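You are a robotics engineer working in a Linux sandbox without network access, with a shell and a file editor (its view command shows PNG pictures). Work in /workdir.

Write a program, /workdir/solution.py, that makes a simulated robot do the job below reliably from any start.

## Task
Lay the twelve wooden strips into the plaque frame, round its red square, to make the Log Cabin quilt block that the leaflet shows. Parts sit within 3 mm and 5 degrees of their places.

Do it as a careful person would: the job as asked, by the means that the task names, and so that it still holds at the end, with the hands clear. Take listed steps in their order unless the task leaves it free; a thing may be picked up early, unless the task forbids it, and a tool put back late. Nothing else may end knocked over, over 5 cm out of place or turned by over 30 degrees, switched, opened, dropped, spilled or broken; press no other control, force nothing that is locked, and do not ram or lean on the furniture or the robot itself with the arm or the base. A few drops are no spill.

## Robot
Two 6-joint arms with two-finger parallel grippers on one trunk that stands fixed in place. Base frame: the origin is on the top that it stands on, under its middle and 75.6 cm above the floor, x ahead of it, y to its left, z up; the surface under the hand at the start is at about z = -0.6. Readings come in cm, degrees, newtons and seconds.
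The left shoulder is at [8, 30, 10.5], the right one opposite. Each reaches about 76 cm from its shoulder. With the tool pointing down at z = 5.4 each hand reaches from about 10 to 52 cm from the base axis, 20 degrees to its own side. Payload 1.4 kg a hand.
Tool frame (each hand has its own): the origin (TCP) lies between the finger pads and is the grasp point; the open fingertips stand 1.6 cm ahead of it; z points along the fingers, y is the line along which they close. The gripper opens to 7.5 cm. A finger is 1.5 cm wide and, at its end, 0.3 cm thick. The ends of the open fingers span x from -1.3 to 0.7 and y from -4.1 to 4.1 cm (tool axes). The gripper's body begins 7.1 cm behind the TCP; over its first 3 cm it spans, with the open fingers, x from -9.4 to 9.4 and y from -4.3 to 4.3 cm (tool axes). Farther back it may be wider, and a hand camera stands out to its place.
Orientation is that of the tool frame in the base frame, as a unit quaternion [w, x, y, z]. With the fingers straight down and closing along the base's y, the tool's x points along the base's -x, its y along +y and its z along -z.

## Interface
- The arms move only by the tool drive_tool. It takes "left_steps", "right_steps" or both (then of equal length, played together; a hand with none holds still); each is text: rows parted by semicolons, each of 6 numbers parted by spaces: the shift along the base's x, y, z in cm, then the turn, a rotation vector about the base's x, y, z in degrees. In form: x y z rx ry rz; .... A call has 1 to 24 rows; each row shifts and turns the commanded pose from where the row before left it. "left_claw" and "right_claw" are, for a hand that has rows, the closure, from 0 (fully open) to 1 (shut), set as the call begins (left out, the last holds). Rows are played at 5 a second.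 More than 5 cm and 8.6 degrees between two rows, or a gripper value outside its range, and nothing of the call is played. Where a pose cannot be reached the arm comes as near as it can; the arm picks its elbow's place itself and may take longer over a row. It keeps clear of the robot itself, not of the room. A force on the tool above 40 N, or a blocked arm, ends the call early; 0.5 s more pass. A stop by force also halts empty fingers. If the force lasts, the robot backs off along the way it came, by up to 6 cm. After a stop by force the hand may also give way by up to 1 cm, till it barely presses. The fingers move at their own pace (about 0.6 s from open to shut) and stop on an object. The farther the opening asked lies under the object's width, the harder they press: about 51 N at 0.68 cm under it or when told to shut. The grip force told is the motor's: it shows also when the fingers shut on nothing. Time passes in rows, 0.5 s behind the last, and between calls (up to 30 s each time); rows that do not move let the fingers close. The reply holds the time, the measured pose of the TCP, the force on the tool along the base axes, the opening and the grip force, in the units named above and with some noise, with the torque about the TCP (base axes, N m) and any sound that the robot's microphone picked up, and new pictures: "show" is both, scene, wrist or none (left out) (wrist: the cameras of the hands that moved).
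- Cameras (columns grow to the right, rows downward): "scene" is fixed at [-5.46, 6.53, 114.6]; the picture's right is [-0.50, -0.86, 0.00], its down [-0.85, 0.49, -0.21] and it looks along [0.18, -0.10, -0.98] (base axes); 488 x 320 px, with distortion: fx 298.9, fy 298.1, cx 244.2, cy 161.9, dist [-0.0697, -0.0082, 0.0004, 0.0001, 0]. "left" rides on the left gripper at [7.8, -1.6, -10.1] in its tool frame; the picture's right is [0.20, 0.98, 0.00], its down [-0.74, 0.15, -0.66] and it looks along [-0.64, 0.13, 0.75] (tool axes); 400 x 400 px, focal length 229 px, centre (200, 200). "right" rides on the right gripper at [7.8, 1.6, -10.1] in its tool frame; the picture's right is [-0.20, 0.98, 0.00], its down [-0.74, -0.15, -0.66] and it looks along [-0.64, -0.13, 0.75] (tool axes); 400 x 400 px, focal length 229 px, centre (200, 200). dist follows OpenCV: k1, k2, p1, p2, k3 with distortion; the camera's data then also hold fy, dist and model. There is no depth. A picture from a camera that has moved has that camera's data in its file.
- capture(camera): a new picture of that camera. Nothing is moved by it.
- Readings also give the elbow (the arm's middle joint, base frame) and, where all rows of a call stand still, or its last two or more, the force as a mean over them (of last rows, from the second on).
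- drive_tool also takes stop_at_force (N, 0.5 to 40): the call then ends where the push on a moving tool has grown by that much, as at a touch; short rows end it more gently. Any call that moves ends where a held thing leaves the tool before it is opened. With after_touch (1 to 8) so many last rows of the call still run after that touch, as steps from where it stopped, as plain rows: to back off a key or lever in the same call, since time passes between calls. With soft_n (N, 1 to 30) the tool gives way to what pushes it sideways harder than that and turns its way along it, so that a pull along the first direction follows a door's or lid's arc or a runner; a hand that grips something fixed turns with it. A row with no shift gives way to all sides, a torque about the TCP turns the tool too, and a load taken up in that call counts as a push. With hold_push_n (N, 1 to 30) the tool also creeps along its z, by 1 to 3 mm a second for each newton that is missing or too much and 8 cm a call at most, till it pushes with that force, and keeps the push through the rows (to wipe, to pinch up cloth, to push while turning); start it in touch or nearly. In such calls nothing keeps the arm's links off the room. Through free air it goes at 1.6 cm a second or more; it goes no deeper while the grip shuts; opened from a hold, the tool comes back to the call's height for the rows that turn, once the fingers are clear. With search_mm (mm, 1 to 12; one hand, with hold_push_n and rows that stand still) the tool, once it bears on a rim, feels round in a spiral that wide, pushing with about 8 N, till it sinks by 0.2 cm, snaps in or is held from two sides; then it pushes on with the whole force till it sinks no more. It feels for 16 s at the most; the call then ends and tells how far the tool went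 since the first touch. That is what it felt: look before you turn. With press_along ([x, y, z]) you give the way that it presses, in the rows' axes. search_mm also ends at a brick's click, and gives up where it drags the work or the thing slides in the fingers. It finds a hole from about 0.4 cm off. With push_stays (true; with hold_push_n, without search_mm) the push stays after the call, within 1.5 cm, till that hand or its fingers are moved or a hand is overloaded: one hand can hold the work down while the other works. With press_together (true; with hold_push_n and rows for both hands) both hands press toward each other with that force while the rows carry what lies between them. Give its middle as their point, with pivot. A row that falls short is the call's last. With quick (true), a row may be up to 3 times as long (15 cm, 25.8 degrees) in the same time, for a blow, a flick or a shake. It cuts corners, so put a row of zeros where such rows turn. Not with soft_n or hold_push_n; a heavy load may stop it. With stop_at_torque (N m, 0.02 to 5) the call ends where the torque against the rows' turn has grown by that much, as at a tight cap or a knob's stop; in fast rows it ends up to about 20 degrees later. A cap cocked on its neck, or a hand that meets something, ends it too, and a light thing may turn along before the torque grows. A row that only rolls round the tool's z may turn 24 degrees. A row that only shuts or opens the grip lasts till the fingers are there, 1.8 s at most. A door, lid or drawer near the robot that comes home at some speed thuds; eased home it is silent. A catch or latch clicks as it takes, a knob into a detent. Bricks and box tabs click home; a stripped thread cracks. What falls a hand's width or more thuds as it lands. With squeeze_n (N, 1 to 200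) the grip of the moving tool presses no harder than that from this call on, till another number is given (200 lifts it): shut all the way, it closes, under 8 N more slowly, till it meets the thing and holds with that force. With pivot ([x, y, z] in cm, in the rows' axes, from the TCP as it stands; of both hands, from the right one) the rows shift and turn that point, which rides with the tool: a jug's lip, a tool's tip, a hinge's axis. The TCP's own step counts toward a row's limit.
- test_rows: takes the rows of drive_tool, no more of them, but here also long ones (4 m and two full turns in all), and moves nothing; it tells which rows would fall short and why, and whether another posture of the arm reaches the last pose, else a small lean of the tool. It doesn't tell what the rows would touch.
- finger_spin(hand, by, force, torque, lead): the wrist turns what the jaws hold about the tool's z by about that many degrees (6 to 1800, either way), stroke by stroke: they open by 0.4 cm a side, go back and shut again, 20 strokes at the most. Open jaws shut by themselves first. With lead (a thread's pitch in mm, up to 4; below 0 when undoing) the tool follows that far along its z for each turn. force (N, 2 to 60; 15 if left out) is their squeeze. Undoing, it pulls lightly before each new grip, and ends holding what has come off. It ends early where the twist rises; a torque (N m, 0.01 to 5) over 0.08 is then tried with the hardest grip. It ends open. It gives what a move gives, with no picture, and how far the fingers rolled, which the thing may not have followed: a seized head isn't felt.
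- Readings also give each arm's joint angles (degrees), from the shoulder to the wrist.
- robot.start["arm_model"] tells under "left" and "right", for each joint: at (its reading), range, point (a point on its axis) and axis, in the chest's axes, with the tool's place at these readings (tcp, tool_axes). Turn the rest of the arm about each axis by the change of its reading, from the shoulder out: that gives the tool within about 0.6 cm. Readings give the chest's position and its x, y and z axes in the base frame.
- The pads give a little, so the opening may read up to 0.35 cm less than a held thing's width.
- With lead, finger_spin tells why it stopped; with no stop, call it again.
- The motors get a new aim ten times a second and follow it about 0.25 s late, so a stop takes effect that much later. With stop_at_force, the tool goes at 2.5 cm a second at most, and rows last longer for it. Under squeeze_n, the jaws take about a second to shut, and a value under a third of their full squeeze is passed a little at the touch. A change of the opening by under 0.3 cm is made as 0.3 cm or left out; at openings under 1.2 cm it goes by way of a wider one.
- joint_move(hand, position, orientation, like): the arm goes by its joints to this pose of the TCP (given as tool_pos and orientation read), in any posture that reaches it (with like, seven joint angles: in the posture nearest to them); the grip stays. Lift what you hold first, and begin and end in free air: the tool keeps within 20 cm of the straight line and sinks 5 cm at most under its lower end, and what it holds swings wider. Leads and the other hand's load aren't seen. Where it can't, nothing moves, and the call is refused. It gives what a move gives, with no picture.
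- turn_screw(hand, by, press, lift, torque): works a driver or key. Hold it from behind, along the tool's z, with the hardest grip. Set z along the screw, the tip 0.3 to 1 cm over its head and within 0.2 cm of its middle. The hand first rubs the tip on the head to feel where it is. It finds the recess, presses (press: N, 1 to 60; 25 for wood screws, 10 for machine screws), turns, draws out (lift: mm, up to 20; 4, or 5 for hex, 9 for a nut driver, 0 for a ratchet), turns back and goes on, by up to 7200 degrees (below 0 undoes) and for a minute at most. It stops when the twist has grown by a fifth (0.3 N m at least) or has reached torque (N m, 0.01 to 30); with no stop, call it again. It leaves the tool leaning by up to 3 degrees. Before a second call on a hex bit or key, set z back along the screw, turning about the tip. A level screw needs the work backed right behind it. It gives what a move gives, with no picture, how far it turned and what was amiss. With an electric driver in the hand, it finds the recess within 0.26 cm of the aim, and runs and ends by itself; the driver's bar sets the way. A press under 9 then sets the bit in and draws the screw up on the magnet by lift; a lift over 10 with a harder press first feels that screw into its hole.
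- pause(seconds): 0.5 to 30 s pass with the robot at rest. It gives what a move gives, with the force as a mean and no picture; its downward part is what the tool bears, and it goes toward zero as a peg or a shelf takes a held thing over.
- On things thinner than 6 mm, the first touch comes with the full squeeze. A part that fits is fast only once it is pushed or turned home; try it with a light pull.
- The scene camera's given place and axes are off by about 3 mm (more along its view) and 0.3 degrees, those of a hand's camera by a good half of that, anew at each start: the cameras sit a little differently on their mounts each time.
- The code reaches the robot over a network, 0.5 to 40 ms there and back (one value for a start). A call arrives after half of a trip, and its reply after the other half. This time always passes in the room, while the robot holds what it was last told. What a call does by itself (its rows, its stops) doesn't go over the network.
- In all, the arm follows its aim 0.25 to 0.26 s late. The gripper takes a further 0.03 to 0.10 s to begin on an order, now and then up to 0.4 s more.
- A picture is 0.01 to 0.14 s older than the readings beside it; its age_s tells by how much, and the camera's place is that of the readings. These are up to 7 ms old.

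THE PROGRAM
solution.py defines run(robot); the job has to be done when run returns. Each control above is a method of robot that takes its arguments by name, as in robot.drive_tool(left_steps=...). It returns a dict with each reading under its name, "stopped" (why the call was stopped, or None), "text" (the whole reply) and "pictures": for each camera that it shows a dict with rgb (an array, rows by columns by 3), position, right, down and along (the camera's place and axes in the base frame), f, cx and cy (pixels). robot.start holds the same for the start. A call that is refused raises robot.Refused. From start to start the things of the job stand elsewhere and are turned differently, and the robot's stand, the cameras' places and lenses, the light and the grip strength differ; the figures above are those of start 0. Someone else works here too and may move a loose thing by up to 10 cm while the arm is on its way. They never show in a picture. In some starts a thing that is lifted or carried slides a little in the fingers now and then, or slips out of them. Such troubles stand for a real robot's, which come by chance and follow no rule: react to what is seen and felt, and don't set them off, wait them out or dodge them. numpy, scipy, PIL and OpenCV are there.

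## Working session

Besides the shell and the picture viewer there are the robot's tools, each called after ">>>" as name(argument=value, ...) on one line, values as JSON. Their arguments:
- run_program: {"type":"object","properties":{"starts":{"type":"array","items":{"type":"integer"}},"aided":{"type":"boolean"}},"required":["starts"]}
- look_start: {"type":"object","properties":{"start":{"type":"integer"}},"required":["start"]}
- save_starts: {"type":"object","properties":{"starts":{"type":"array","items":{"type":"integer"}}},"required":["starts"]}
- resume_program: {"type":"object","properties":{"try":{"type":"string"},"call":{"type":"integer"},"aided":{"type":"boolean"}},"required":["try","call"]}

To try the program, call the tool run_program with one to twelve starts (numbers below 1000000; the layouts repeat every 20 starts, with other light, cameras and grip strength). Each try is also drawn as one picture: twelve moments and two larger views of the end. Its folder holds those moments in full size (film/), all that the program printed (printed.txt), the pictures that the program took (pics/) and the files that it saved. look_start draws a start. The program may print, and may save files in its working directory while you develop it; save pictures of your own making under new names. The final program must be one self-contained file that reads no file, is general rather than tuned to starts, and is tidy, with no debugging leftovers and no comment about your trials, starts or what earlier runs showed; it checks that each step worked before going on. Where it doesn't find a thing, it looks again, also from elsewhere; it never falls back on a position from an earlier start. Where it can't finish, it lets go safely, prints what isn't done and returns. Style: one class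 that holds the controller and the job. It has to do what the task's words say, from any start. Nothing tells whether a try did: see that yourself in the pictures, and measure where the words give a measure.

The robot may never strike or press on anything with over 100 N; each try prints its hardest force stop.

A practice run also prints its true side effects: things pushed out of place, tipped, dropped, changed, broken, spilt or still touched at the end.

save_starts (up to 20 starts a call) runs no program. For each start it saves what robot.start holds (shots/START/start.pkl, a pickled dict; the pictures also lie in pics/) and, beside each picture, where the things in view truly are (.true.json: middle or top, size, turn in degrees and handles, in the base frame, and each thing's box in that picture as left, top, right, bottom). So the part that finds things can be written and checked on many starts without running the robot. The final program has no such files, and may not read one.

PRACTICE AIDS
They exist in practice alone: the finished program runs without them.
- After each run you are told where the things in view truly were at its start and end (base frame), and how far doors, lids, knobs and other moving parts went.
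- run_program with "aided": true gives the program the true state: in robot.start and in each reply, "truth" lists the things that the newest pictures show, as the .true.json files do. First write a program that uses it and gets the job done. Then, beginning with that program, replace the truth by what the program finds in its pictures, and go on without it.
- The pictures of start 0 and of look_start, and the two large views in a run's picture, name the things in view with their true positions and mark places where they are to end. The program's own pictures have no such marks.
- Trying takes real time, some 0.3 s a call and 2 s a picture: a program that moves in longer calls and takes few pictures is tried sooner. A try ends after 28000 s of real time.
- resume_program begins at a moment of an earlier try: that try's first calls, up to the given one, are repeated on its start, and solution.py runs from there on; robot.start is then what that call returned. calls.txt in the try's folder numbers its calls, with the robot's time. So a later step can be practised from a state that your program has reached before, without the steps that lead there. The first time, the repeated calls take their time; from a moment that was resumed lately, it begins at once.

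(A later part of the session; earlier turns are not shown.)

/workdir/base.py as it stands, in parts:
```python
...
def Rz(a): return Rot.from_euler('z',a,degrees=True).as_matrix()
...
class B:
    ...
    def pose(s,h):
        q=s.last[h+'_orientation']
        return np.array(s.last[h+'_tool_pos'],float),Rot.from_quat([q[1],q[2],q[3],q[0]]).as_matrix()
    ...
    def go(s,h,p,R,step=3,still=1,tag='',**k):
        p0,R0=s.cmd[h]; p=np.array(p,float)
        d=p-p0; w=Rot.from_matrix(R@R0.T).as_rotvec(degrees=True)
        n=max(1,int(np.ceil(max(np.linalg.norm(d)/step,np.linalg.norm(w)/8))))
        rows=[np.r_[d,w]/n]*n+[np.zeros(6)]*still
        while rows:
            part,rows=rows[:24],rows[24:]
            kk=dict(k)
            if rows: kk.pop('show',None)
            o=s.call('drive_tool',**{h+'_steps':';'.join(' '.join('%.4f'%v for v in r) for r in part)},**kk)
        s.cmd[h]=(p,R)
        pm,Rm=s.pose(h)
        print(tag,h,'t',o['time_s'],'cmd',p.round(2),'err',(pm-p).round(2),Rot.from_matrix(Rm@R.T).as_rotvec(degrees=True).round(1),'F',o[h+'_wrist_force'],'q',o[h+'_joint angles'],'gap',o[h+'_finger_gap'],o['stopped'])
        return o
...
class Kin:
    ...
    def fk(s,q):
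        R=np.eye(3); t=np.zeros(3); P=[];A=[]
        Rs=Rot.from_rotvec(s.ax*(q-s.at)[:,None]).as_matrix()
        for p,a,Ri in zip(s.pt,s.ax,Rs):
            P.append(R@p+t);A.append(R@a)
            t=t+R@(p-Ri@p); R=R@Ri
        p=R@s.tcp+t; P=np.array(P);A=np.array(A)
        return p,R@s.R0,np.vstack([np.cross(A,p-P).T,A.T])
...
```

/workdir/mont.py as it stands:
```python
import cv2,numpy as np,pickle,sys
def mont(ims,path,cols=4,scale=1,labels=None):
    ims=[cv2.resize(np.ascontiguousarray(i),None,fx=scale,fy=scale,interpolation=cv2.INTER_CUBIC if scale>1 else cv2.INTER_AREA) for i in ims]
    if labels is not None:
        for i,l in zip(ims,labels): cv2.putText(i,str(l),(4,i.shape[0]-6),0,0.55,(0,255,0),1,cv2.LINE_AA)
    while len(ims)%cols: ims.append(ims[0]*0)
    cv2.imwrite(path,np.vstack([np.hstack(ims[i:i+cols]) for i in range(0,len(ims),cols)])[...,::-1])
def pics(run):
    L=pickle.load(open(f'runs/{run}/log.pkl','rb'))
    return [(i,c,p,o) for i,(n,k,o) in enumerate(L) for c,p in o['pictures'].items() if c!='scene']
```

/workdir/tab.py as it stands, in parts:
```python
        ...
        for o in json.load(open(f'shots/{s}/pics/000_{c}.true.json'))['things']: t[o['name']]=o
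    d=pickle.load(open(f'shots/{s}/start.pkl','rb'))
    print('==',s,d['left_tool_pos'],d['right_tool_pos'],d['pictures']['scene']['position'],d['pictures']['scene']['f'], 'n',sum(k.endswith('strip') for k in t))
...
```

View /workdir/v/a.png

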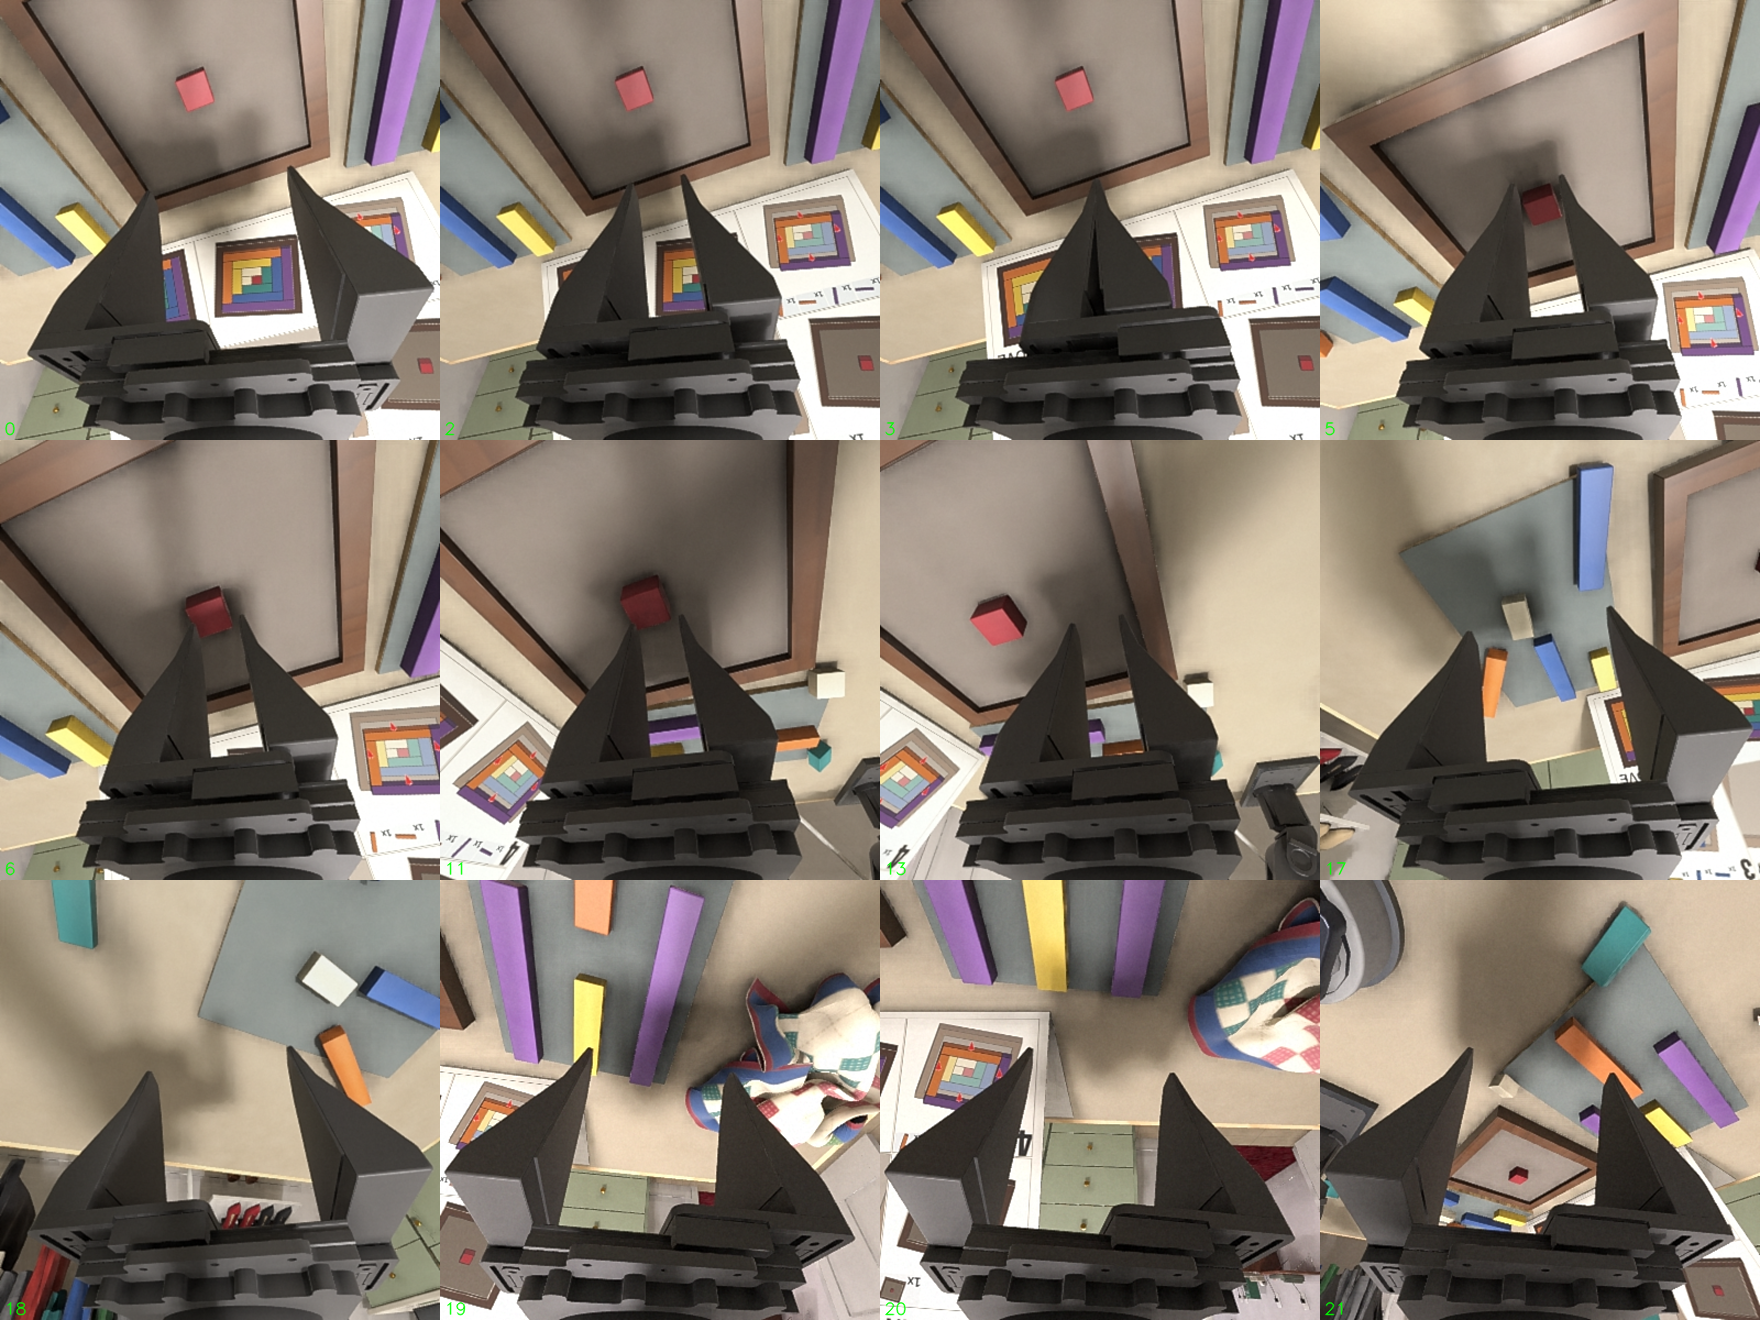

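```bash
cd /workdir; cat > cal1.py <<'E'
from base import *
from mont import *
from scipy.optimize import least_squares, minimize
from scipy.ndimage import map_coordinates
def cam(p): return np.array([p['right'],p['down'],p['along']]).T, np.array(p['position'])
def proj(X,R,t,f=228.8):
    c=(X-t)@R; z=np.maximum(c[...,2:],0.5); return c[...,:2]/z*f+199.5
def look(im,uv):
    uv=uv.astype(np.float32); sh=uv.shape[:-1]
    u=uv.reshape(sh[0],-1,2)
    return cv2.remap(im,u[...,0].copy(),u[...,1].copy(),cv2.INTER_LINEAR,borderMode=cv2.BORDER_REPLICATE).reshape(sh+im.shape[2:])
def gmask(rgb):
    g=cv2.GaussianBlur(rgb,(0,0),1).astype(float); mx=g.max(2); mn=g.min(2)
    m=((mx<75)&((mx-mn)<0.22*mx+3)).astype(np.uint8); m[:140]=0; m[290:]=1
    m=cv2.morphologyEx(m,cv2.MORPH_OPEN,np.ones((5,5)))
    n,l=cv2.connectedComponents(m); m=(l==l[399,200]).astype(np.uint8)
    return cv2.dilate(m,np.ones((13,13)))
def ring(h,z,n):
    s=(np.arange(n)+.5)/n*2-1; P=[];D=[]
    for k in range(4):
        R=Rz(90*k); P.append(np.c_[np.full(n,h),s*h*0.95,np.full(n,z)]@R.T); D.append(np.tile(R[:,1],(n,1)))
    return np.vstack(P),np.vstack(D)
def model(d):
    b,hr,hf,r=d
    parts=[ring(10.4,hr,40),ring(10.4,0,40),ring(b,hr,40),ring(b,hf,40),ring(r,3.3,10),ring(r,hf,10)]
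    return np.vstack([p[0] for p in parts]),np.vstack([p[1] for p in parts])
def visible(P,C,d):
    b,hr,hf,r=d; vis=np.ones(len(P),bool)
    for lo,hi in [((b,-10.4,0),(10.4,10.4,hr)),((-10.4,-10.4,0),(-b,10.4,hr)),((-10.4,b,0),(10.4,10.4,hr)),((-10.4,-10.4,0),(10.4,-b,hr)),((-10.4,-10.4,0),(10.4,10.4,hf)),((-r,-r,0),(r,r,3.3))]:
        D=C-P+1e-9; t0=(np.array(lo)+.01-P)/D; t1=(np.array(hi)-.01-P)/D
        vis&=~(np.maximum(np.minimum(t0,t1).max(1),0)<np.maximum(t0,t1).min(1))
    return vis
def adj(R,t,x): return Rot.from_rotvec(x[3:],degrees=True).as_matrix()@R,t+x[:3]
def measure(im,gm,R,t,d,rng):
    P,D=model(d); uv=proj(P,R,t); tg=proj(P+D*.05,R,t)-uv; tg/=np.linalg.norm(tg,axis=1)[:,None]+1e-9; n=np.c_[-tg[:,1],tg[:,0]]
    ok=visible(P,t,d)&(uv.min(1)>3)&(uv.max(1)<396)&(look(gm,uv[:,None])[:,0]==0)
    s=np.arange(-rng-1,rng+1.01,.5)
    pr=sum(look(im,uv[:,None]+n[:,None]*s[:,None]+tg[:,None]*k) for k in(-1.5,-.5,.5,1.5))/4
    g=np.linalg.norm(pr[:,2:]-pr[:,:-2],axis=2); s=s[1:-1]
    w=g*np.exp(-.5*(s/rng)**2); pk=(g[:,1:-1]>=g[:,2:])&(g[:,1:-1]>=g[:,:-2])
    k=(w[:,1:-1]*pk).argmax(1)+1; i=np.arange(len(k)); a,b,c=g[i,k-1],g[i,k],g[i,k+1]
    off=s[k]+.5*np.clip(.5*(a-c)/(a-2*b+c-1e-9),-1,1); ok&=(b>4)&pk[i,k-1]
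    return ok,uv+n*off[:,None],n
def coarse(rgb,gm,R,t,d,rs):
    g=cv2.GaussianBlur(rgb,(0,0),1).astype(np.float32)+4
    red=np.log(g[...,0]/g[...,1]); red=np.clip(red,0.05,.35)
    A=np.vstack([ring(9.1,d[1],25)[0],ring(10.0,d[1],25)[0],ring(.8,3.3,3)[0]]); Bp=np.vstack([ring(7.8,d[2],25)[0],ring(11.5,d[1],25)[0],ring(2.4,2.6,3)[0]])
    def score(X,sig):
        Rs=Rot.from_rotvec(X[:,3:],degrees=True).as_matrix()@R; ts=t+X[:,:3]; e=cv2.GaussianBlur(red,(0,0),sig)
        ua=proj(A[None],Rs,ts[:,None]); ub=proj(Bp[None],Rs,ts[:,None])
        ok=(look(gm,ua)==0)&(look(gm,ub)==0)&(np.minimum(ua,ub).min(2)>0)&(np.maximum(ua,ub).max(2)<399)
        return ((look(e,ua)-look(e,ub))*ok).sum(1)
    mu=np.zeros(6); C=np.diag([1,1,1,3,3,3.])**2
    for it in range(14):
        X=rs.multivariate_normal(mu,C,700); sc=score(X,max(1,5-it*.5)); E=X[np.argsort(-sc)[:50]]; C=.3*C+.9*np.cov(E.T); mu=E.mean(0)
    return adj(R,t,mu)
def refine(im,gm,R,t,d,rngs):
    for rng in rngs:
        ok,m,n=measure(im,gm,R,t,d,rng); P=model(d)[0][ok]
        r=least_squares(lambda x:((proj(P,*adj(R,t,x))-m[ok])*n[ok]).sum(1),np.zeros(6),loss='cauchy',f_scale=rng/4)
        R,t=adj(R,t,r.x)
    return R,t,ok,m,n,r.fun
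if __name__=='__main__':
    d=np.array([8.75,2.4,1.6,1.2]); V=[]; rs=np.random.default_rng(0)
    for run in ['004_start2','004_start5','004_start14','004_start19']:
        for j,(i,c,p,o) in enumerate(pics(run)[2:19]):
            T=[t for t in o['truth'] if t['name']=='plaque frame'][0]
            F=Rz((T['yaw']+45)%90-45); f0=np.r_[T['centre'][:2],T['foot_top_z'][0]]
            R,t=cam(p); R=F.T@R; t=F.T@(t-f0); gm=gmask(p['rgb']); im=p['rgb'].astype(np.float32)
            R1,t1=coarse(p['rgb'],gm,R,t,d,rs)
            V.append(dict(run=run,j=j,im=im,gm=gm,R0=R,t0=t,R=R1,t=t1,F=F,f0=f0,o=o))
    for it in range(4):
        for v in V:
            v['R'],v['t'],v['ok'],v['m'],v['n'],v['res']=refine(v['im'],v['gm'],v['R'],v['t'],d,[6,4,3,2] if it<2 else [2,2])
        # dims by eliminating poses
        H=np.zeros((4,4));g=np.zeros(4)
        for v in V:
            ok=v['ok']; fun=lambda x:((proj(model(d+x[6:])[0][ok],*adj(v['R'],v['t'],x[:6]))-v['m'][ok])*v['n'][ok]).sum(1)
            r=fun(np.zeros(10)); J=np.array([(fun(e*1e-3)-r)/1e-3 for e in np.eye(10)]).T; w=1/(1+(r/.7)**2)
            A=J.T@(J*w[:,None]); b=J.T@(w*r); S=A[6:,:6]@np.linalg.inv(A[:6,:6]); H+=A[6:,6:]-S@A[:6,6:]; g+=b[6:]-S@b[:6]
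        d=d-np.linalg.solve(H,g); print(d)
    ims=[]
    for v in V:
        E=v['F']@v['R']@v['R0'].T@v['F'].T; tcp=np.array(v['o']['right_tool_pos']); c0=v['F']@v['t0']+v['f0']; c1=v['F']@v['t']+v['f0']
        print(v['run'][4:],v['j'],len(v['res']),'%.2f'%np.median(abs(v['res'])),'rot',Rot.from_matrix(E).as_rotvec(degrees=True).round(1),'tcp',(c1+E@(tcp-c0)-tcp).round(2))
        im=v['im'].astype(np.uint8)
        for u in proj(model(d)[0][v['ok']],v['R'],v['t']).round().astype(int): im[np.clip(u[1],0,399),np.clip(u[0],0,399)]=(0,255,0)
        ims.append(im[:300])
    mont([ims[i] for i in (4,23,45,56)],'v/a.png',2,2)
    pickle.dump((V,d),open('cal1.pkl','wb'))
E
time python3 cal1.py
```

```text
[8.68998474 2.37027679 1.59395026 1.17676434]
[8.65428961 2.38062849 1.61208589 1.16716945]
[8.64029105 2.38731548 1.62229887 1.16453864]
[8.63547961 2.39068612 1.62708351 1.16369609]
start2 0 348 0.14 rot [-1.6  0.8  7.8] tcp [ 0.37 -0.25 -0.13]
start2 1 344 0.13 rot [-1.7  0.8  7.9] tcp [ 0.34 -0.23 -0.07]
start2 2 346 0.13 rot [-1.8  0.9  8. ] tcp [ 0.3  -0.22 -0.1 ]
start2 3 347 0.12 rot [-1.7  0.8  8. ] tcp [ 0.32 -0.21 -0.1 ]
start2 4 448 0.17 rot [-1.7  0.7  7.9] tcp [ 0.34 -0.36 -0.11]
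start2 5 394 0.16 rot [-1.9  0.7  8. ] tcp [ 0.32 -0.35 -0.08]
start2 6 317 0.14 rot [-1.7  0.7  8.1] tcp [ 0.28 -0.27 -0.09]
start2 7 261 0.46 rot [-2.3  2.4  7.8] tcp [ 0.32 -0.57  0.34]
start2 8 221 0.20 rot [-1.4  1.   8.1] tcp [ 0.22 -0.21 -0.03]
start2 9 309 0.35 rot [-2.   1.1  7.8] tcp [ 0.1  -0.13  0.23]
start2 10 327 0.16 rot [-1.7  0.5  7.8] tcp [ 0.69 -0.14 -0.06]
start2 11 294 0.31 rot [-3.3  1.   6.7] tcp [0.66 0.23 0.07]
start2 12 238 0.59 rot [-4.8  2.3  7. ] tcp [0.63 0.18 0.28]
start2 13 279 0.18 rot [-1.9  0.3  7.7] tcp [ 0.72  0.14 -0.1 ]
start2 14 281 0.30 rot [-2.4  2.4  7.7] tcp [0.77 0.22 0.3 ]
start2 15 363 0.11 rot [-1.6  0.4  8. ] tcp [ 0.58  0.43 -0.12]
start2 16 341 0.27 rot [-4.   2.   8.1] tcp [ 0.06 -0.24  0.22]
start5 0 358 0.17 rot [ 1.2  2.7 -3.3] tcp [ 0.06 -0.46  0.41]
start5 1 354 0.16 rot [ 1.2  2.7 -3.4] tcp [ 0.1  -0.5   0.38]
start5 2 349 0.17 rot [ 1.1  2.6 -3.4] tcp [ 0.08 -0.46  0.41]
start5 3 340 0.17 rot [ 1.1  2.6 -3.4] tcp [ 0.08 -0.46  0.41]
start5 4 460 0.28 rot [ 0.9  2.7 -3.6] tcp [-0.04 -0.49  0.43]
start5 5 367 0.18 rot [ 1.   2.8 -3.5] tcp [ 0.   -0.51  0.42]
start5 6 277 0.39 rot [ 2.1  3.  -2.1] tcp [ 0.02 -0.41  0.46]
start5 7 347 0.14 rot [ 0.6  2.8 -3.4] tcp [ 0.13 -0.64  0.41]
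start5 8 227 0.42 rot [4.2 1.7 0.2] tcp [ 0.68 -0.05 -0.51]
start5 9 281 0.31 rot [ 2.7  3.9 -1.4] tcp [ 0.13 -0.62  0.58]
start5 10 332 0.22 rot [ 0.8  2.6 -3.6] tcp [-0.06 -0.67  0.27]
start5 11 436 0.20 rot [ 0.8  2.8 -3.5] tcp [-0.11 -0.89  0.15]
start5 12 337 0.21 rot [ 0.9  2.6 -3.3] tcp [-0.13 -0.71  0.14]
start5 13 313 0.28 rot [ 0.6  2.7 -3.6] tcp [-0.13 -0.9   0.12]
start5 14 434 0.22 rot [ 0.9  2.7 -3.2] tcp [-0.14 -0.72  0.15]
start5 15 480 0.18 rot [ 0.9  2.7 -3.2] tcp [-0.14 -0.71  0.15]
start5 16 358 0.16 rot [ 1.6  3.  -2.4] tcp [-0.29 -0.46  0.02]
start14 0 362 0.12 rot [1.1 3.8 0.6] tcp [ 0.23 -0.49 -0.22]
start14 1 344 0.11 rot [1.2 3.9 0.7] tcp [ 0.22 -0.54 -0.22]
start14 2 345 0.11 rot [1.1 3.8 0.7] tcp [ 0.24 -0.52 -0.2 ]
start14 3 343 0.10 rot [1.1 3.8 0.7] tcp [ 0.26 -0.52 -0.2 ]
start14 4 455 0.20 rot [1.1 3.9 0.7] tcp [ 0.11 -0.64 -0.15]
start14 5 366 0.17 rot [1.2 3.9 0.1] tcp [ 0.09 -0.49 -0.16]
start14 6 385 0.22 rot [1.4 3.9 0.2] tcp [ 0.12 -0.43 -0.18]
start14 7 284 0.24 rot [ 0.6  4.1 -0.1] tcp [ 0.36 -0.76 -0.19]
start14 8 322 0.33 rot [1.7 5.3 0.1] tcp [0.1 0.1 0.3]
start14 9 387 0.25 rot [1.4 3.8 0. ] tcp [ 0.21 -0.57 -0.19]
start14 10 329 0.23 rot [ 0.4  4.  -0.2] tcp [ 0.14 -0.46 -0.3 ]
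start14 11 252 0.17 rot [ 0.2  3.8 -0.1] tcp [ 0.05 -0.38 -0.51]
start14 12 257 0.41 rot [-1.7  4.3  1.1] tcp [-0.03 -0.24 -0.08]
start14 13 232 0.14 rot [-0.4  3.9 -0.2] tcp [ 0.03 -0.44 -0.48]
start14 14 247 0.16 rot [0.2 3.7 0.2] tcp [ 0.01 -0.24 -0.51]
start14 15 357 0.14 rot [0.2 3.6 0.1] tcp [-0.02 -0.18 -0.56]
start14 16 421 0.18 rot [0.5 4.1 0.8] tcp [ 0.05 -0.54 -0.61]
start19 0 342 0.11 rot [ 4.2 -1.2 -3.7] tcp [-0.14  0.51  0.19]
start19 1 321 0.10 rot [ 4.2 -1.2 -3.8] tcp [-0.13  0.48  0.22]
start19 2 290 0.13 rot [ 4.2 -1.2 -3.7] tcp [-0.15  0.52  0.21]
start19 3 354 0.10 rot [ 4.2 -1.2 -3.7] tcp [-0.16  0.54  0.22]
start19 4 435 0.19 rot [ 4.3 -0.9 -3.8] tcp [-0.29  0.66  0.19]
start19 5 359 0.15 rot [ 4.3 -0.9 -3.6] tcp [-0.25  0.6   0.21]
start19 6 292 0.15 rot [ 4.1 -1.2 -3.6] tcp [-0.18  0.57  0.19]
start19 7 246 0.17 rot [ 4.1 -0.5 -3.6] tcp [-0.2   0.42  0.07]
start19 8 231 0.15 rot [ 4.3 -2.2 -3.5] tcp [-0.06  0.39  0.19]
start19 9 278 0.14 rot [ 4.1 -1.3 -3.6] tcp [-0.15  0.46  0.19]
start19 10 338 0.13 rot [ 4.2 -0.7 -3.8] tcp [-0.49  0.48 -0.06]
start19 11 280 0.15 rot [ 4.1 -0.5 -3.8] tcp [-0.83  0.38 -0.23]
start19 12 209 0.13 rot [ 4.2 -0.7 -3.5] tcp [-0.7   0.32 -0.2 ]
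start19 13 213 0.16 rot [ 4.   0.1 -3.9] tcp [-1.    0.55 -0.25]
start19 14 288 0.15 rot [ 4.2 -0.5 -3.6] tcp [-0.91  0.5  -0.21]
start19 15 361 0.11 rot [ 4.2 -0.6 -3.7] tcp [-0.96  0.56 -0.23]
start19 16 337 0.13 rot [ 4.7 -0.7 -1.8] tcp [-0.51  0.67  0.36]
real	0m32.190s
user	0m30.659s
sys	0m3.405s
```

View /workdir/v/a.png

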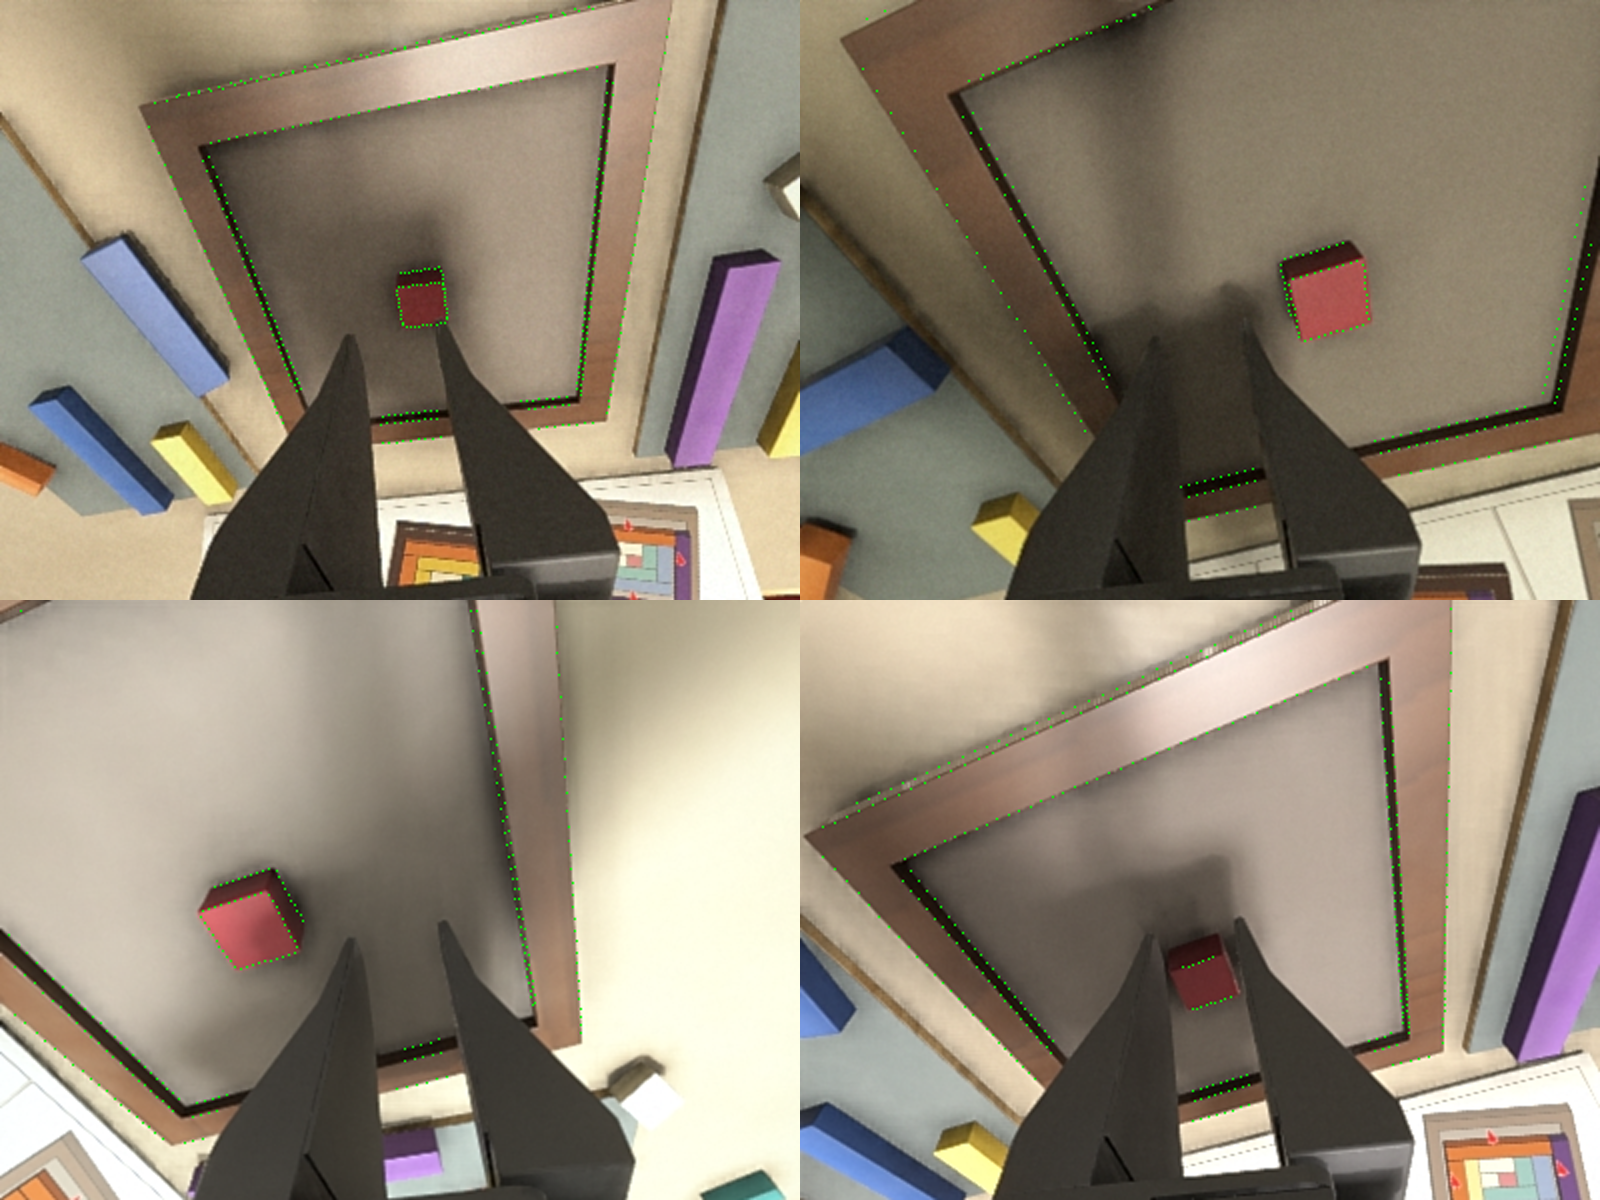

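```bash
cd /workdir; cat > cal2.py <<'E'
from cal1 import *
V,d=pickle.load(open('cal1.pkl','rb'))
for run in ['004_start2','004_start5','004_start14','004_start19']:
    st=pickle.load(open(f'runs/{run}/log.pkl','rb'))[0][2]; K=Kin(st['arm_model']['right'],np.array(st['chest position']))
    W=[v for v in V if v['run']==run]
    for v in W: v['q']=np.radians(np.array(v['o']['right_joint angles'])[K.idx])
    def pred(v,x):
        p0,R0,_=K.fk(v['q']); p1,R1,_=K.fk(v['q']+np.radians(x[:6]))
        Rc=v['F']@v['R0']; tc=v['F']@v['t0']+v['f0']
        Rm=Rot.from_rotvec(x[9:12],degrees=True).as_matrix()@R0.T@Rc; tm=R0.T@(tc-p0)+x[6:9]
        F=Rz(x[15])@v['F']; f0=v['f0']+x[12:15]
        return F.T@R1@Rm,F.T@(p1+R1@tm-f0)
    def err(v,x):
        R,t=pred(v,x); a=np.array([0,-1,13.])
        return np.r_[v['F']@(v['t']+v['R']@a-t-R@a),v['F']@Rot.from_matrix(v['R']@R.T).as_rotvec(degrees=True)]
    sig=np.r_[[4]*6,[.15]*3,[.2]*3,[.03]*3,.3]
    for it in range(3):
        G=[v for v in W if np.median(abs(v['res']))<0.24]
        r=least_squares(lambda x:np.r_[np.concatenate([err(v,x)/np.r_[[.08]*3,[.25]*3] for v in G]),x/sig],np.zeros(16),loss='soft_l1')
        for v in W:
            v['R'],v['t'],v['ok'],v['m'],v['n'],v['res']=refine(v['im'],v['gm'],*pred(v,r.x),d,[4,3,2,2])
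    print(run,r.x.round(2))
    E=np.array([err(v,r.x) for v in W]); print(E.std(0).round(2),abs(E).max(0).round(2))
    if run.endswith('19') or run.endswith('t2'):
        for v,e in zip(W,E): print('  ',v['j'],'%.2f'%np.median(abs(v['res'])),e.round(2))
for it in range(3):
    H=np.zeros((4,4));g=np.zeros(4)
    for v in V:
        v['R'],v['t'],v['ok'],v['m'],v['n'],v['res']=refine(v['im'],v['gm'],v['R'],v['t'],d,[2])
        ok=v['ok']; fun=lambda x:((proj(model(d+x[6:])[0][ok],*adj(v['R'],v['t'],x[:6]))-v['m'][ok])*v['n'][ok]).sum(1)
        r=fun(np.zeros(10)); J=np.array([(fun(e*1e-3)-r)/1e-3 for e in np.eye(10)]).T; w=1/(1+(r/.7)**2)
        A=J.T@(J*w[:,None]); b=J.T@(w*r); S=A[6:,:6]@np.linalg.inv(A[:6,:6]); H+=A[6:,6:]-S@A[:6,6:]; g+=b[6:]-S@b[:6]
    d=d-np.linalg.solve(H,g); print(d)
P=pics('004_start19')[2:]
mont([P[18][2]['rgb'][140:240,80:180],P[18][2]['rgb'][130:230,240:340],P[3][2]['rgb'][140:240,150:250],P[13][2]['rgb'][120:220,60:160],P[18][2]['rgb'][50:150,260:360],P[21][2]['rgb'][10:110,220:320]],'v/a.png',3,5)
E
time python3 cal2.py
```

```text
004_start2 [ 0.76  1.68 -1.29  0.93  1.23 -7.07 -0.14  0.08 -0.23  0.11 -0.01 -0.04
 -0.04 -0.01 -0.   -0.09]
[0.08 0.09 0.1  0.13 0.08 0.14] [0.23 0.18 0.21 0.38 0.24 0.36]
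   0 0.13 [ 0.06  0.03  0.07  0.12 -0.03 -0.17]
   1 0.12 [ 0.03  0.06  0.14  0.03  0.04 -0.08]
   2 0.12 [-0.01  0.07  0.1  -0.07  0.07  0.01]
   3 0.11 [ 0.02  0.07  0.11 -0.05  0.01  0.02]
   4 0.17 [-0.04 -0.02 -0.08 -0.05  0.01 -0.05]
   5 0.16 [-0.01  0.   -0.05 -0.14  0.01  0.04]
   6 0.12 [ 0.01  0.07  0.04 -0.03 -0.05  0.15]
   7 0.15 [ 0.23 -0.15  0.02 -0.15 -0.11 -0.05]
   8 0.19 [-0.12  0.16  0.03  0.14 -0.05  0.07]
   9 0.11 [ 0.06 -0.05  0.04  0.08 -0.03 -0.07]
   10 0.15 [ 0.11 -0.08  0.02 -0.04 -0.06 -0.2 ]
   11 0.10 [ 0.04 -0.1  -0.08  0.01 -0.02 -0.11]
   12 0.15 [-0.    0.06  0.05  0.04  0.15  0.14]
   13 0.18 [ 0.06 -0.18 -0.21 -0.22  0.1  -0.22]
   14 0.10 [ 0.02  0.02 -0.05  0.04 -0.06  0.14]
   15 0.10 [-0.09  0.05 -0.12  0.05 -0.01  0.06]
   16 0.10 [-0.07 -0.02 -0.2  -0.38  0.24  0.36]
004_start5 [-1.91  1.28 -0.79  1.5  -2.1   2.22  0.04 -0.02 -0.64  0.12  0.01  0.01
 -0.03 -0.01 -0.   -0.82]
[0.06 0.09 0.1  0.09 0.17 0.13] [0.14 0.24 0.32 0.21 0.57 0.21]
004_start14 [-1.87  2.22 -1.68  2.36 -2.31 -1.58 -0.28 -0.08 -0.02 -0.02  0.34  0.01
 -0.02 -0.    0.   -0.59]
[0.07 0.13 0.13 0.16 0.17 0.32] [0.22 0.41 0.32 0.26 0.66 0.47]
004_start19 [-1.07 -3.08  3.37 -2.88 -3.42  2.44 -0.24  0.06  0.04 -0.02  0.03 -0.02
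  0.04  0.01  0.    0.25]
[0.08 0.09 0.17 0.16 0.13 0.18] [0.21 0.25 0.35 0.42 0.39 0.63]
   0 0.10 [-0.03 -0.02 -0.08  0.13 -0.   -0.05]
   1 0.09 [-0.02 -0.05 -0.05  0.12  0.07 -0.12]
   2 0.12 [-0.04 -0.01 -0.06  0.05  0.02 -0.06]
   3 0.10 [-0.05  0.02 -0.06  0.04  0.02 -0.02]
   4 0.17 [-0.02  0.06  0.24  0.09  0.03 -0.08]
   5 0.15 [ 0.04  0.01  0.24  0.13 -0.02  0.03]
   6 0.14 [ 0.05  0.01  0.04 -0.09 -0.12  0.1 ]
   7 0.17 [-0.04 -0.03 -0.27 -0.21 -0.05  0.01]
   8 0.15 [ 0.16 -0.25  0.16  0.42 -0.39  0.14]
   9 0.12 [ 0.07 -0.08  0.02 -0.04 -0.18  0.01]
   10 0.12 [ 0.03 -0.11 -0.06 -0.03  0.02 -0.15]
   11 0.14 [ 0.02 -0.05 -0.05 -0.1  -0.13 -0.18]
   12 0.12 [ 0.01 -0.06 -0.28  0.02  0.02  0.16]
   13 0.18 [-0.06  0.09  0.18 -0.3   0.05 -0.2 ]
   14 0.14 [-0.06  0.07 -0.02 -0.08 -0.2   0.08]
   15 0.12 [-0.14  0.11 -0.   -0.   -0.2  -0.04]
   16 0.13 [-0.21  0.17  0.35 -0.17  0.12  0.63]
[8.6341434  2.39419237 1.63049902 1.16321822]
[8.63398124 2.39617682 1.63223942 1.16330591]
[8.63384665 2.39655402 1.63261501 1.16334183]
real	0m21.593s
user	0m21.601s
sys	0m0.174s
```

View /workdir/v/a.png

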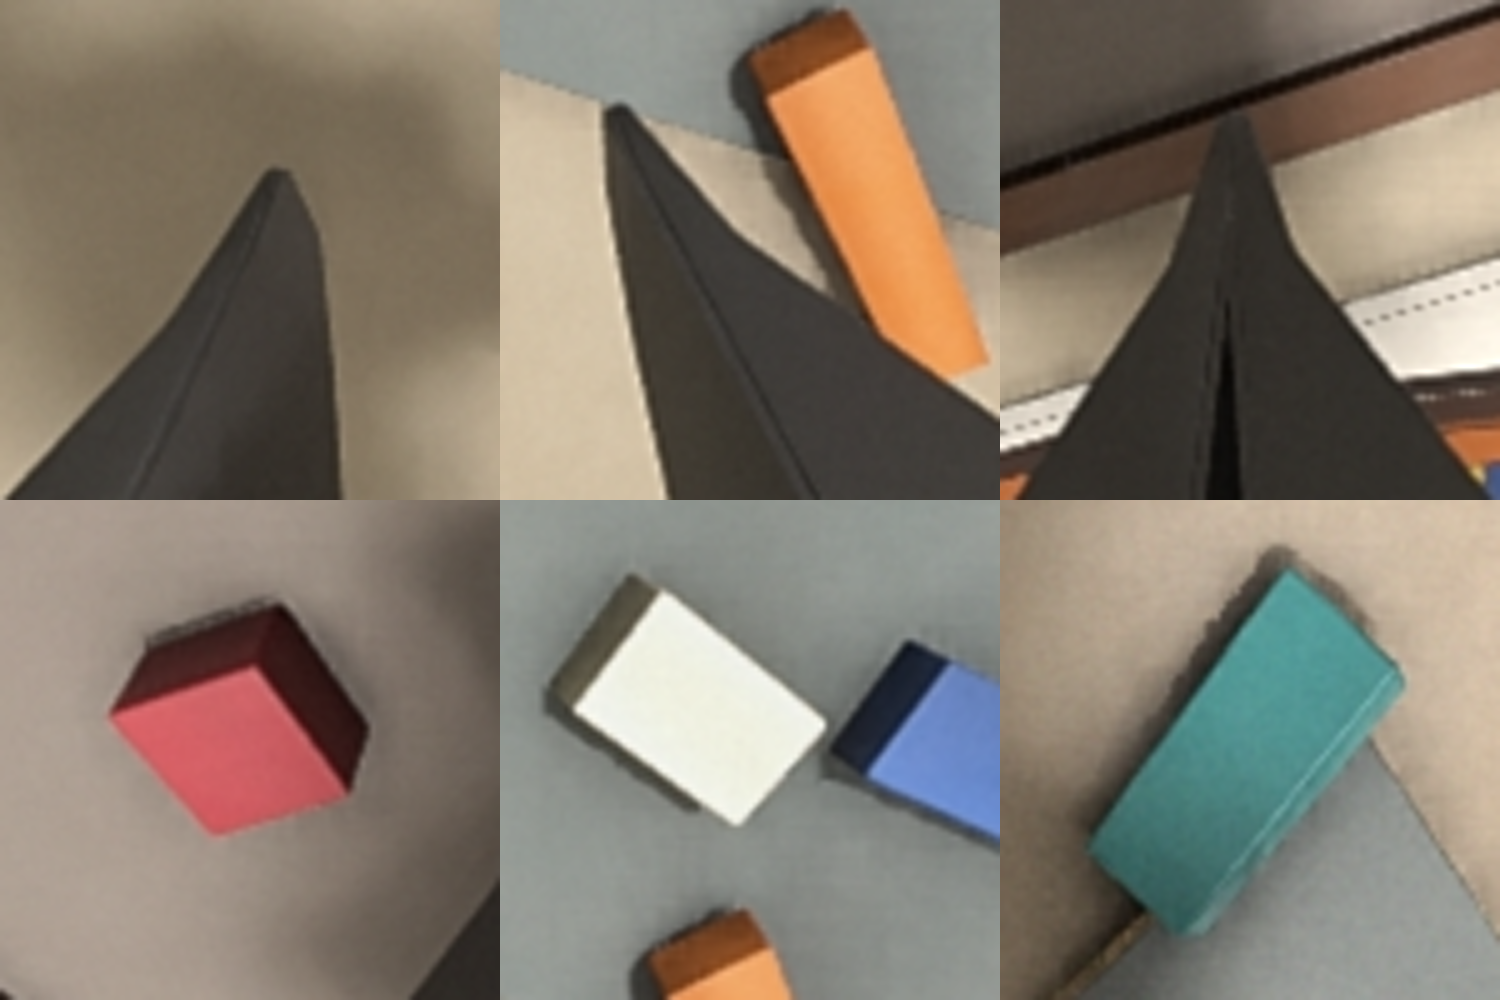

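```bash
cd /workdir
cat > cal3.py <<'E'
from cal1 import *
def mount(o,h):
    q=o[h+'_orientation']; Rm=Rot.from_quat([q[1],q[2],q[3],q[0]]).as_matrix(); R,t=cam(o['pictures'][h]); return Rm.T@R,Rm.T@(t-o[h+'_tool_pos'])
S=[pickle.load(open(f'shots/{s}/start.pkl','rb')) for s in range(20)]
M={h:(Rot.from_matrix([mount(o,h)[0] for o in S]).mean().as_matrix(),np.mean([mount(o,h)[1] for o in S],0)) for h in('left','right')}
print(M)
def pts(V,gap,side): return V*[1,side,1]+[0,side*gap/2,0]
V=[]
for a,b in [((148.2,239.4),(273.6,229.4)),((143.6,186.4),(261.6,168)),((137.6,174.2),(260.8,152)),((133.6,174.2),(265.2,150.8)),((114.4,204.4),(287.6,176.8)),((81.6,239.4),(333,208))]:
    r=least_squares(lambda x:np.r_[proj(pts(x,7.45,-1),*M['right'])+.5-a,proj(pts(x,7.45,1),*M['right'])+.5-b],np.zeros(3)); V.append(r.x); print(r.x.round(2),r.fun.round(1))
V=np.array(V)
def samples(V,gap):
    P=[];D=[]
    for side in(-1,1):
        W=pts(V,gap,side)
        for i,n in enumerate([12,4,1,8,8]):
            s=((np.arange(n)+.5)/n-.5)*.85+.5; P.append(W[i]+s[:,None]*(W[i+1]-W[i])); D.append(np.tile(W[i+1]-W[i],(n,1))*side)
    return np.vstack(P),np.vstack(D)
obs=[]
for s,o in enumerate(S):
    for h in M: obs.append(((s,h),o['pictures'][h]['rgb'],o[h+'_finger_gap']))
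for s in (2,5,14,19):
    for i,c,p,o in pics(f'004_start{s}')[2:]:
        if o[c+'_finger_gap']>4.5: obs.append(((s,c),p['rgb'],o[c+'_finger_gap']))
keys=sorted({o[0] for o in obs}); X=np.zeros((len(keys),3))
def prof(rgb,P,D,R,t,s):
    uv=proj(P,R,t); tg=proj(P+D*.01,R,t)-uv; tg/=np.linalg.norm(tg,axis=-1)[...,None]; n=np.stack([-tg[...,1],tg[...,0]],-1)
    return uv,n,look(rgb.astype(np.float32).mean(2),uv[...,None,:]+n[...,None,:]*s[:,None])
rs=np.random.default_rng(0)
for i,k in enumerate(keys):
    mu=np.zeros(3); C=np.eye(3)*.3**2
    for it in range(6):
        Z=rs.multivariate_normal(mu,C,400); sc=0
        for kk,rgb,gap in obs:
            if kk!=k: continue
            P,D=samples(V,gap); w=max(1,3-it*.5)
            pr=prof(rgb,P[None],D[None],M[k[1]][0],(M[k[1]][1]+Z)[:,None],np.array([-w,w]))[2]
            sc=sc+np.minimum(np.log((pr[...,0]+10)/(pr[...,1]+10)),.8).sum(1)
        E=Z[np.argsort(-sc)[:30]]; mu=E.mean(0); C=np.cov(E.T)+.2*C
    X[i]=mu
V0=V.copy()
for rng in (4,3,2,2,2):
    ms=[]
    for k,rgb,gap in obs:
        i=keys.index(k); s=np.arange(-rng-1,rng+1.01,.25); P,D=samples(V,gap)
        uv,n,pr=prof(rgb,P,D,M[k[1]][0],M[k[1]][1]+X[i],s); g=pr[:,:-4]-pr[:,4:]; s=s[2:-2]
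        w=np.maximum(g-.6*g.max(1)[:,None],0)+1e-9; off=(w*s).sum(1)/w.sum(1); ms.append((i,k[1],gap,uv+n*off[:,None],n,g.max(1)>15))
    def fun(x):
        V=x[:18].reshape(6,3); X=x[18:].reshape(-1,3)
        return np.concatenate([((proj(samples(V,gap)[0],M[h][0],M[h][1]+X[i])-m)*n).sum(1)[ok]/.25 for i,h,gap,m,n,ok in ms]+[X.ravel()/.6,X.mean(0)/.01,(V-V0).ravel()/.5])
    r=least_squares(fun,np.r_[V.ravel(),X.ravel()],loss='soft_l1',max_nfev=8); V=r.x[:18].reshape(6,3); X=r.x[18:].reshape(-1,3); print(np.median(abs(r.fun))*.25)
print(V.round(3))
for k,x in zip(keys,X):
    if k[0] in (2,5,14,19): print(k,x.round(2),(x@M[k[1]][0]).round(2))
print(np.array([x@M[k[1]][0] for k,x in zip(keys,X)]).std(0))
E
time python3 cal3.py
```

```text
{'left': (array([[ 2.02642919e-01, -7.38672348e-01, -6.42883356e-01],
       [ 9.79252238e-01,  1.52221532e-01,  1.33767182e-01],
       [-9.49428960e-04, -6.56651938e-01,  7.54193166e-01]]), array([  7.76220841,  -1.55419071, -10.15126656])), 'right': (array([[-2.03103146e-01, -7.38690693e-01, -6.42717023e-01],
       [ 9.79157331e-01, -1.53347367e-01, -1.33174722e-01],
       [-1.84035523e-04, -6.56369290e-01,  7.54439740e-01]]), array([  7.77210232,   1.58947981, -10.01932749]))}
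[-2.37 -0.06 -1.32] [ 0.5  3.5 -0.4 -3.3]
[-0.06 -0.12  1.22] [ 0.1  0.8 -0.1 -0.8]
[ 0.96 -0.13  1.19] [-0.  -0.1  0.   0.1]
[0.99 0.1  1.2 ] [ 0.   0.1 -0.  -0.1]
[ 0.93  0.59 -1.3 ] [ 0.   0.2 -0.  -0.2]
[ 0.53  1.86 -3.18] [ 0.3  2.2 -0.3 -1.9]
0.1845547606799557
0.12074680311274444
0.11536372365056147
0.11775819741700891
0.11269148588768618
[[-2.763e+00  5.200e-02 -9.910e-01]
 [-5.800e-01 -2.000e-03  1.510e+00]
 [ 6.900e-01  2.500e-02  1.574e+00]
 [ 6.000e-01  2.440e-01  1.656e+00]
 [ 6.120e-01  7.410e-01 -1.204e+00]
 [ 6.140e-01  1.609e+00 -3.279e+00]]
(2, 'left') [0.   0.05 0.22] [ 0.05 -0.14  0.17]
(2, 'right') [-0.19  0.07  0.02] [0.1  0.12 0.13]
(5, 'left') [ 0.11  0.1  -0.03] [ 0.12 -0.04 -0.08]
(5, 'right') [ 0.05 -0.07 -0.2 ] [-0.08  0.1  -0.17]
(14, 'left') [ 0.22 -0.14 -0.29] [-0.1   0.   -0.38]
(14, 'right') [-0.25 -0.04  0.25] [0.01 0.02 0.35]
(19, 'left') [-0.09 -0.16  0.08] [-0.17 -0.01  0.1 ]
(19, 'right') [-0.12  0.08 -0.18] [ 0.1   0.19 -0.07]
[0.09809272 0.12193915 0.20720166]
real	0m44.187s
user	0m49.904s
sys	0m0.177s
```

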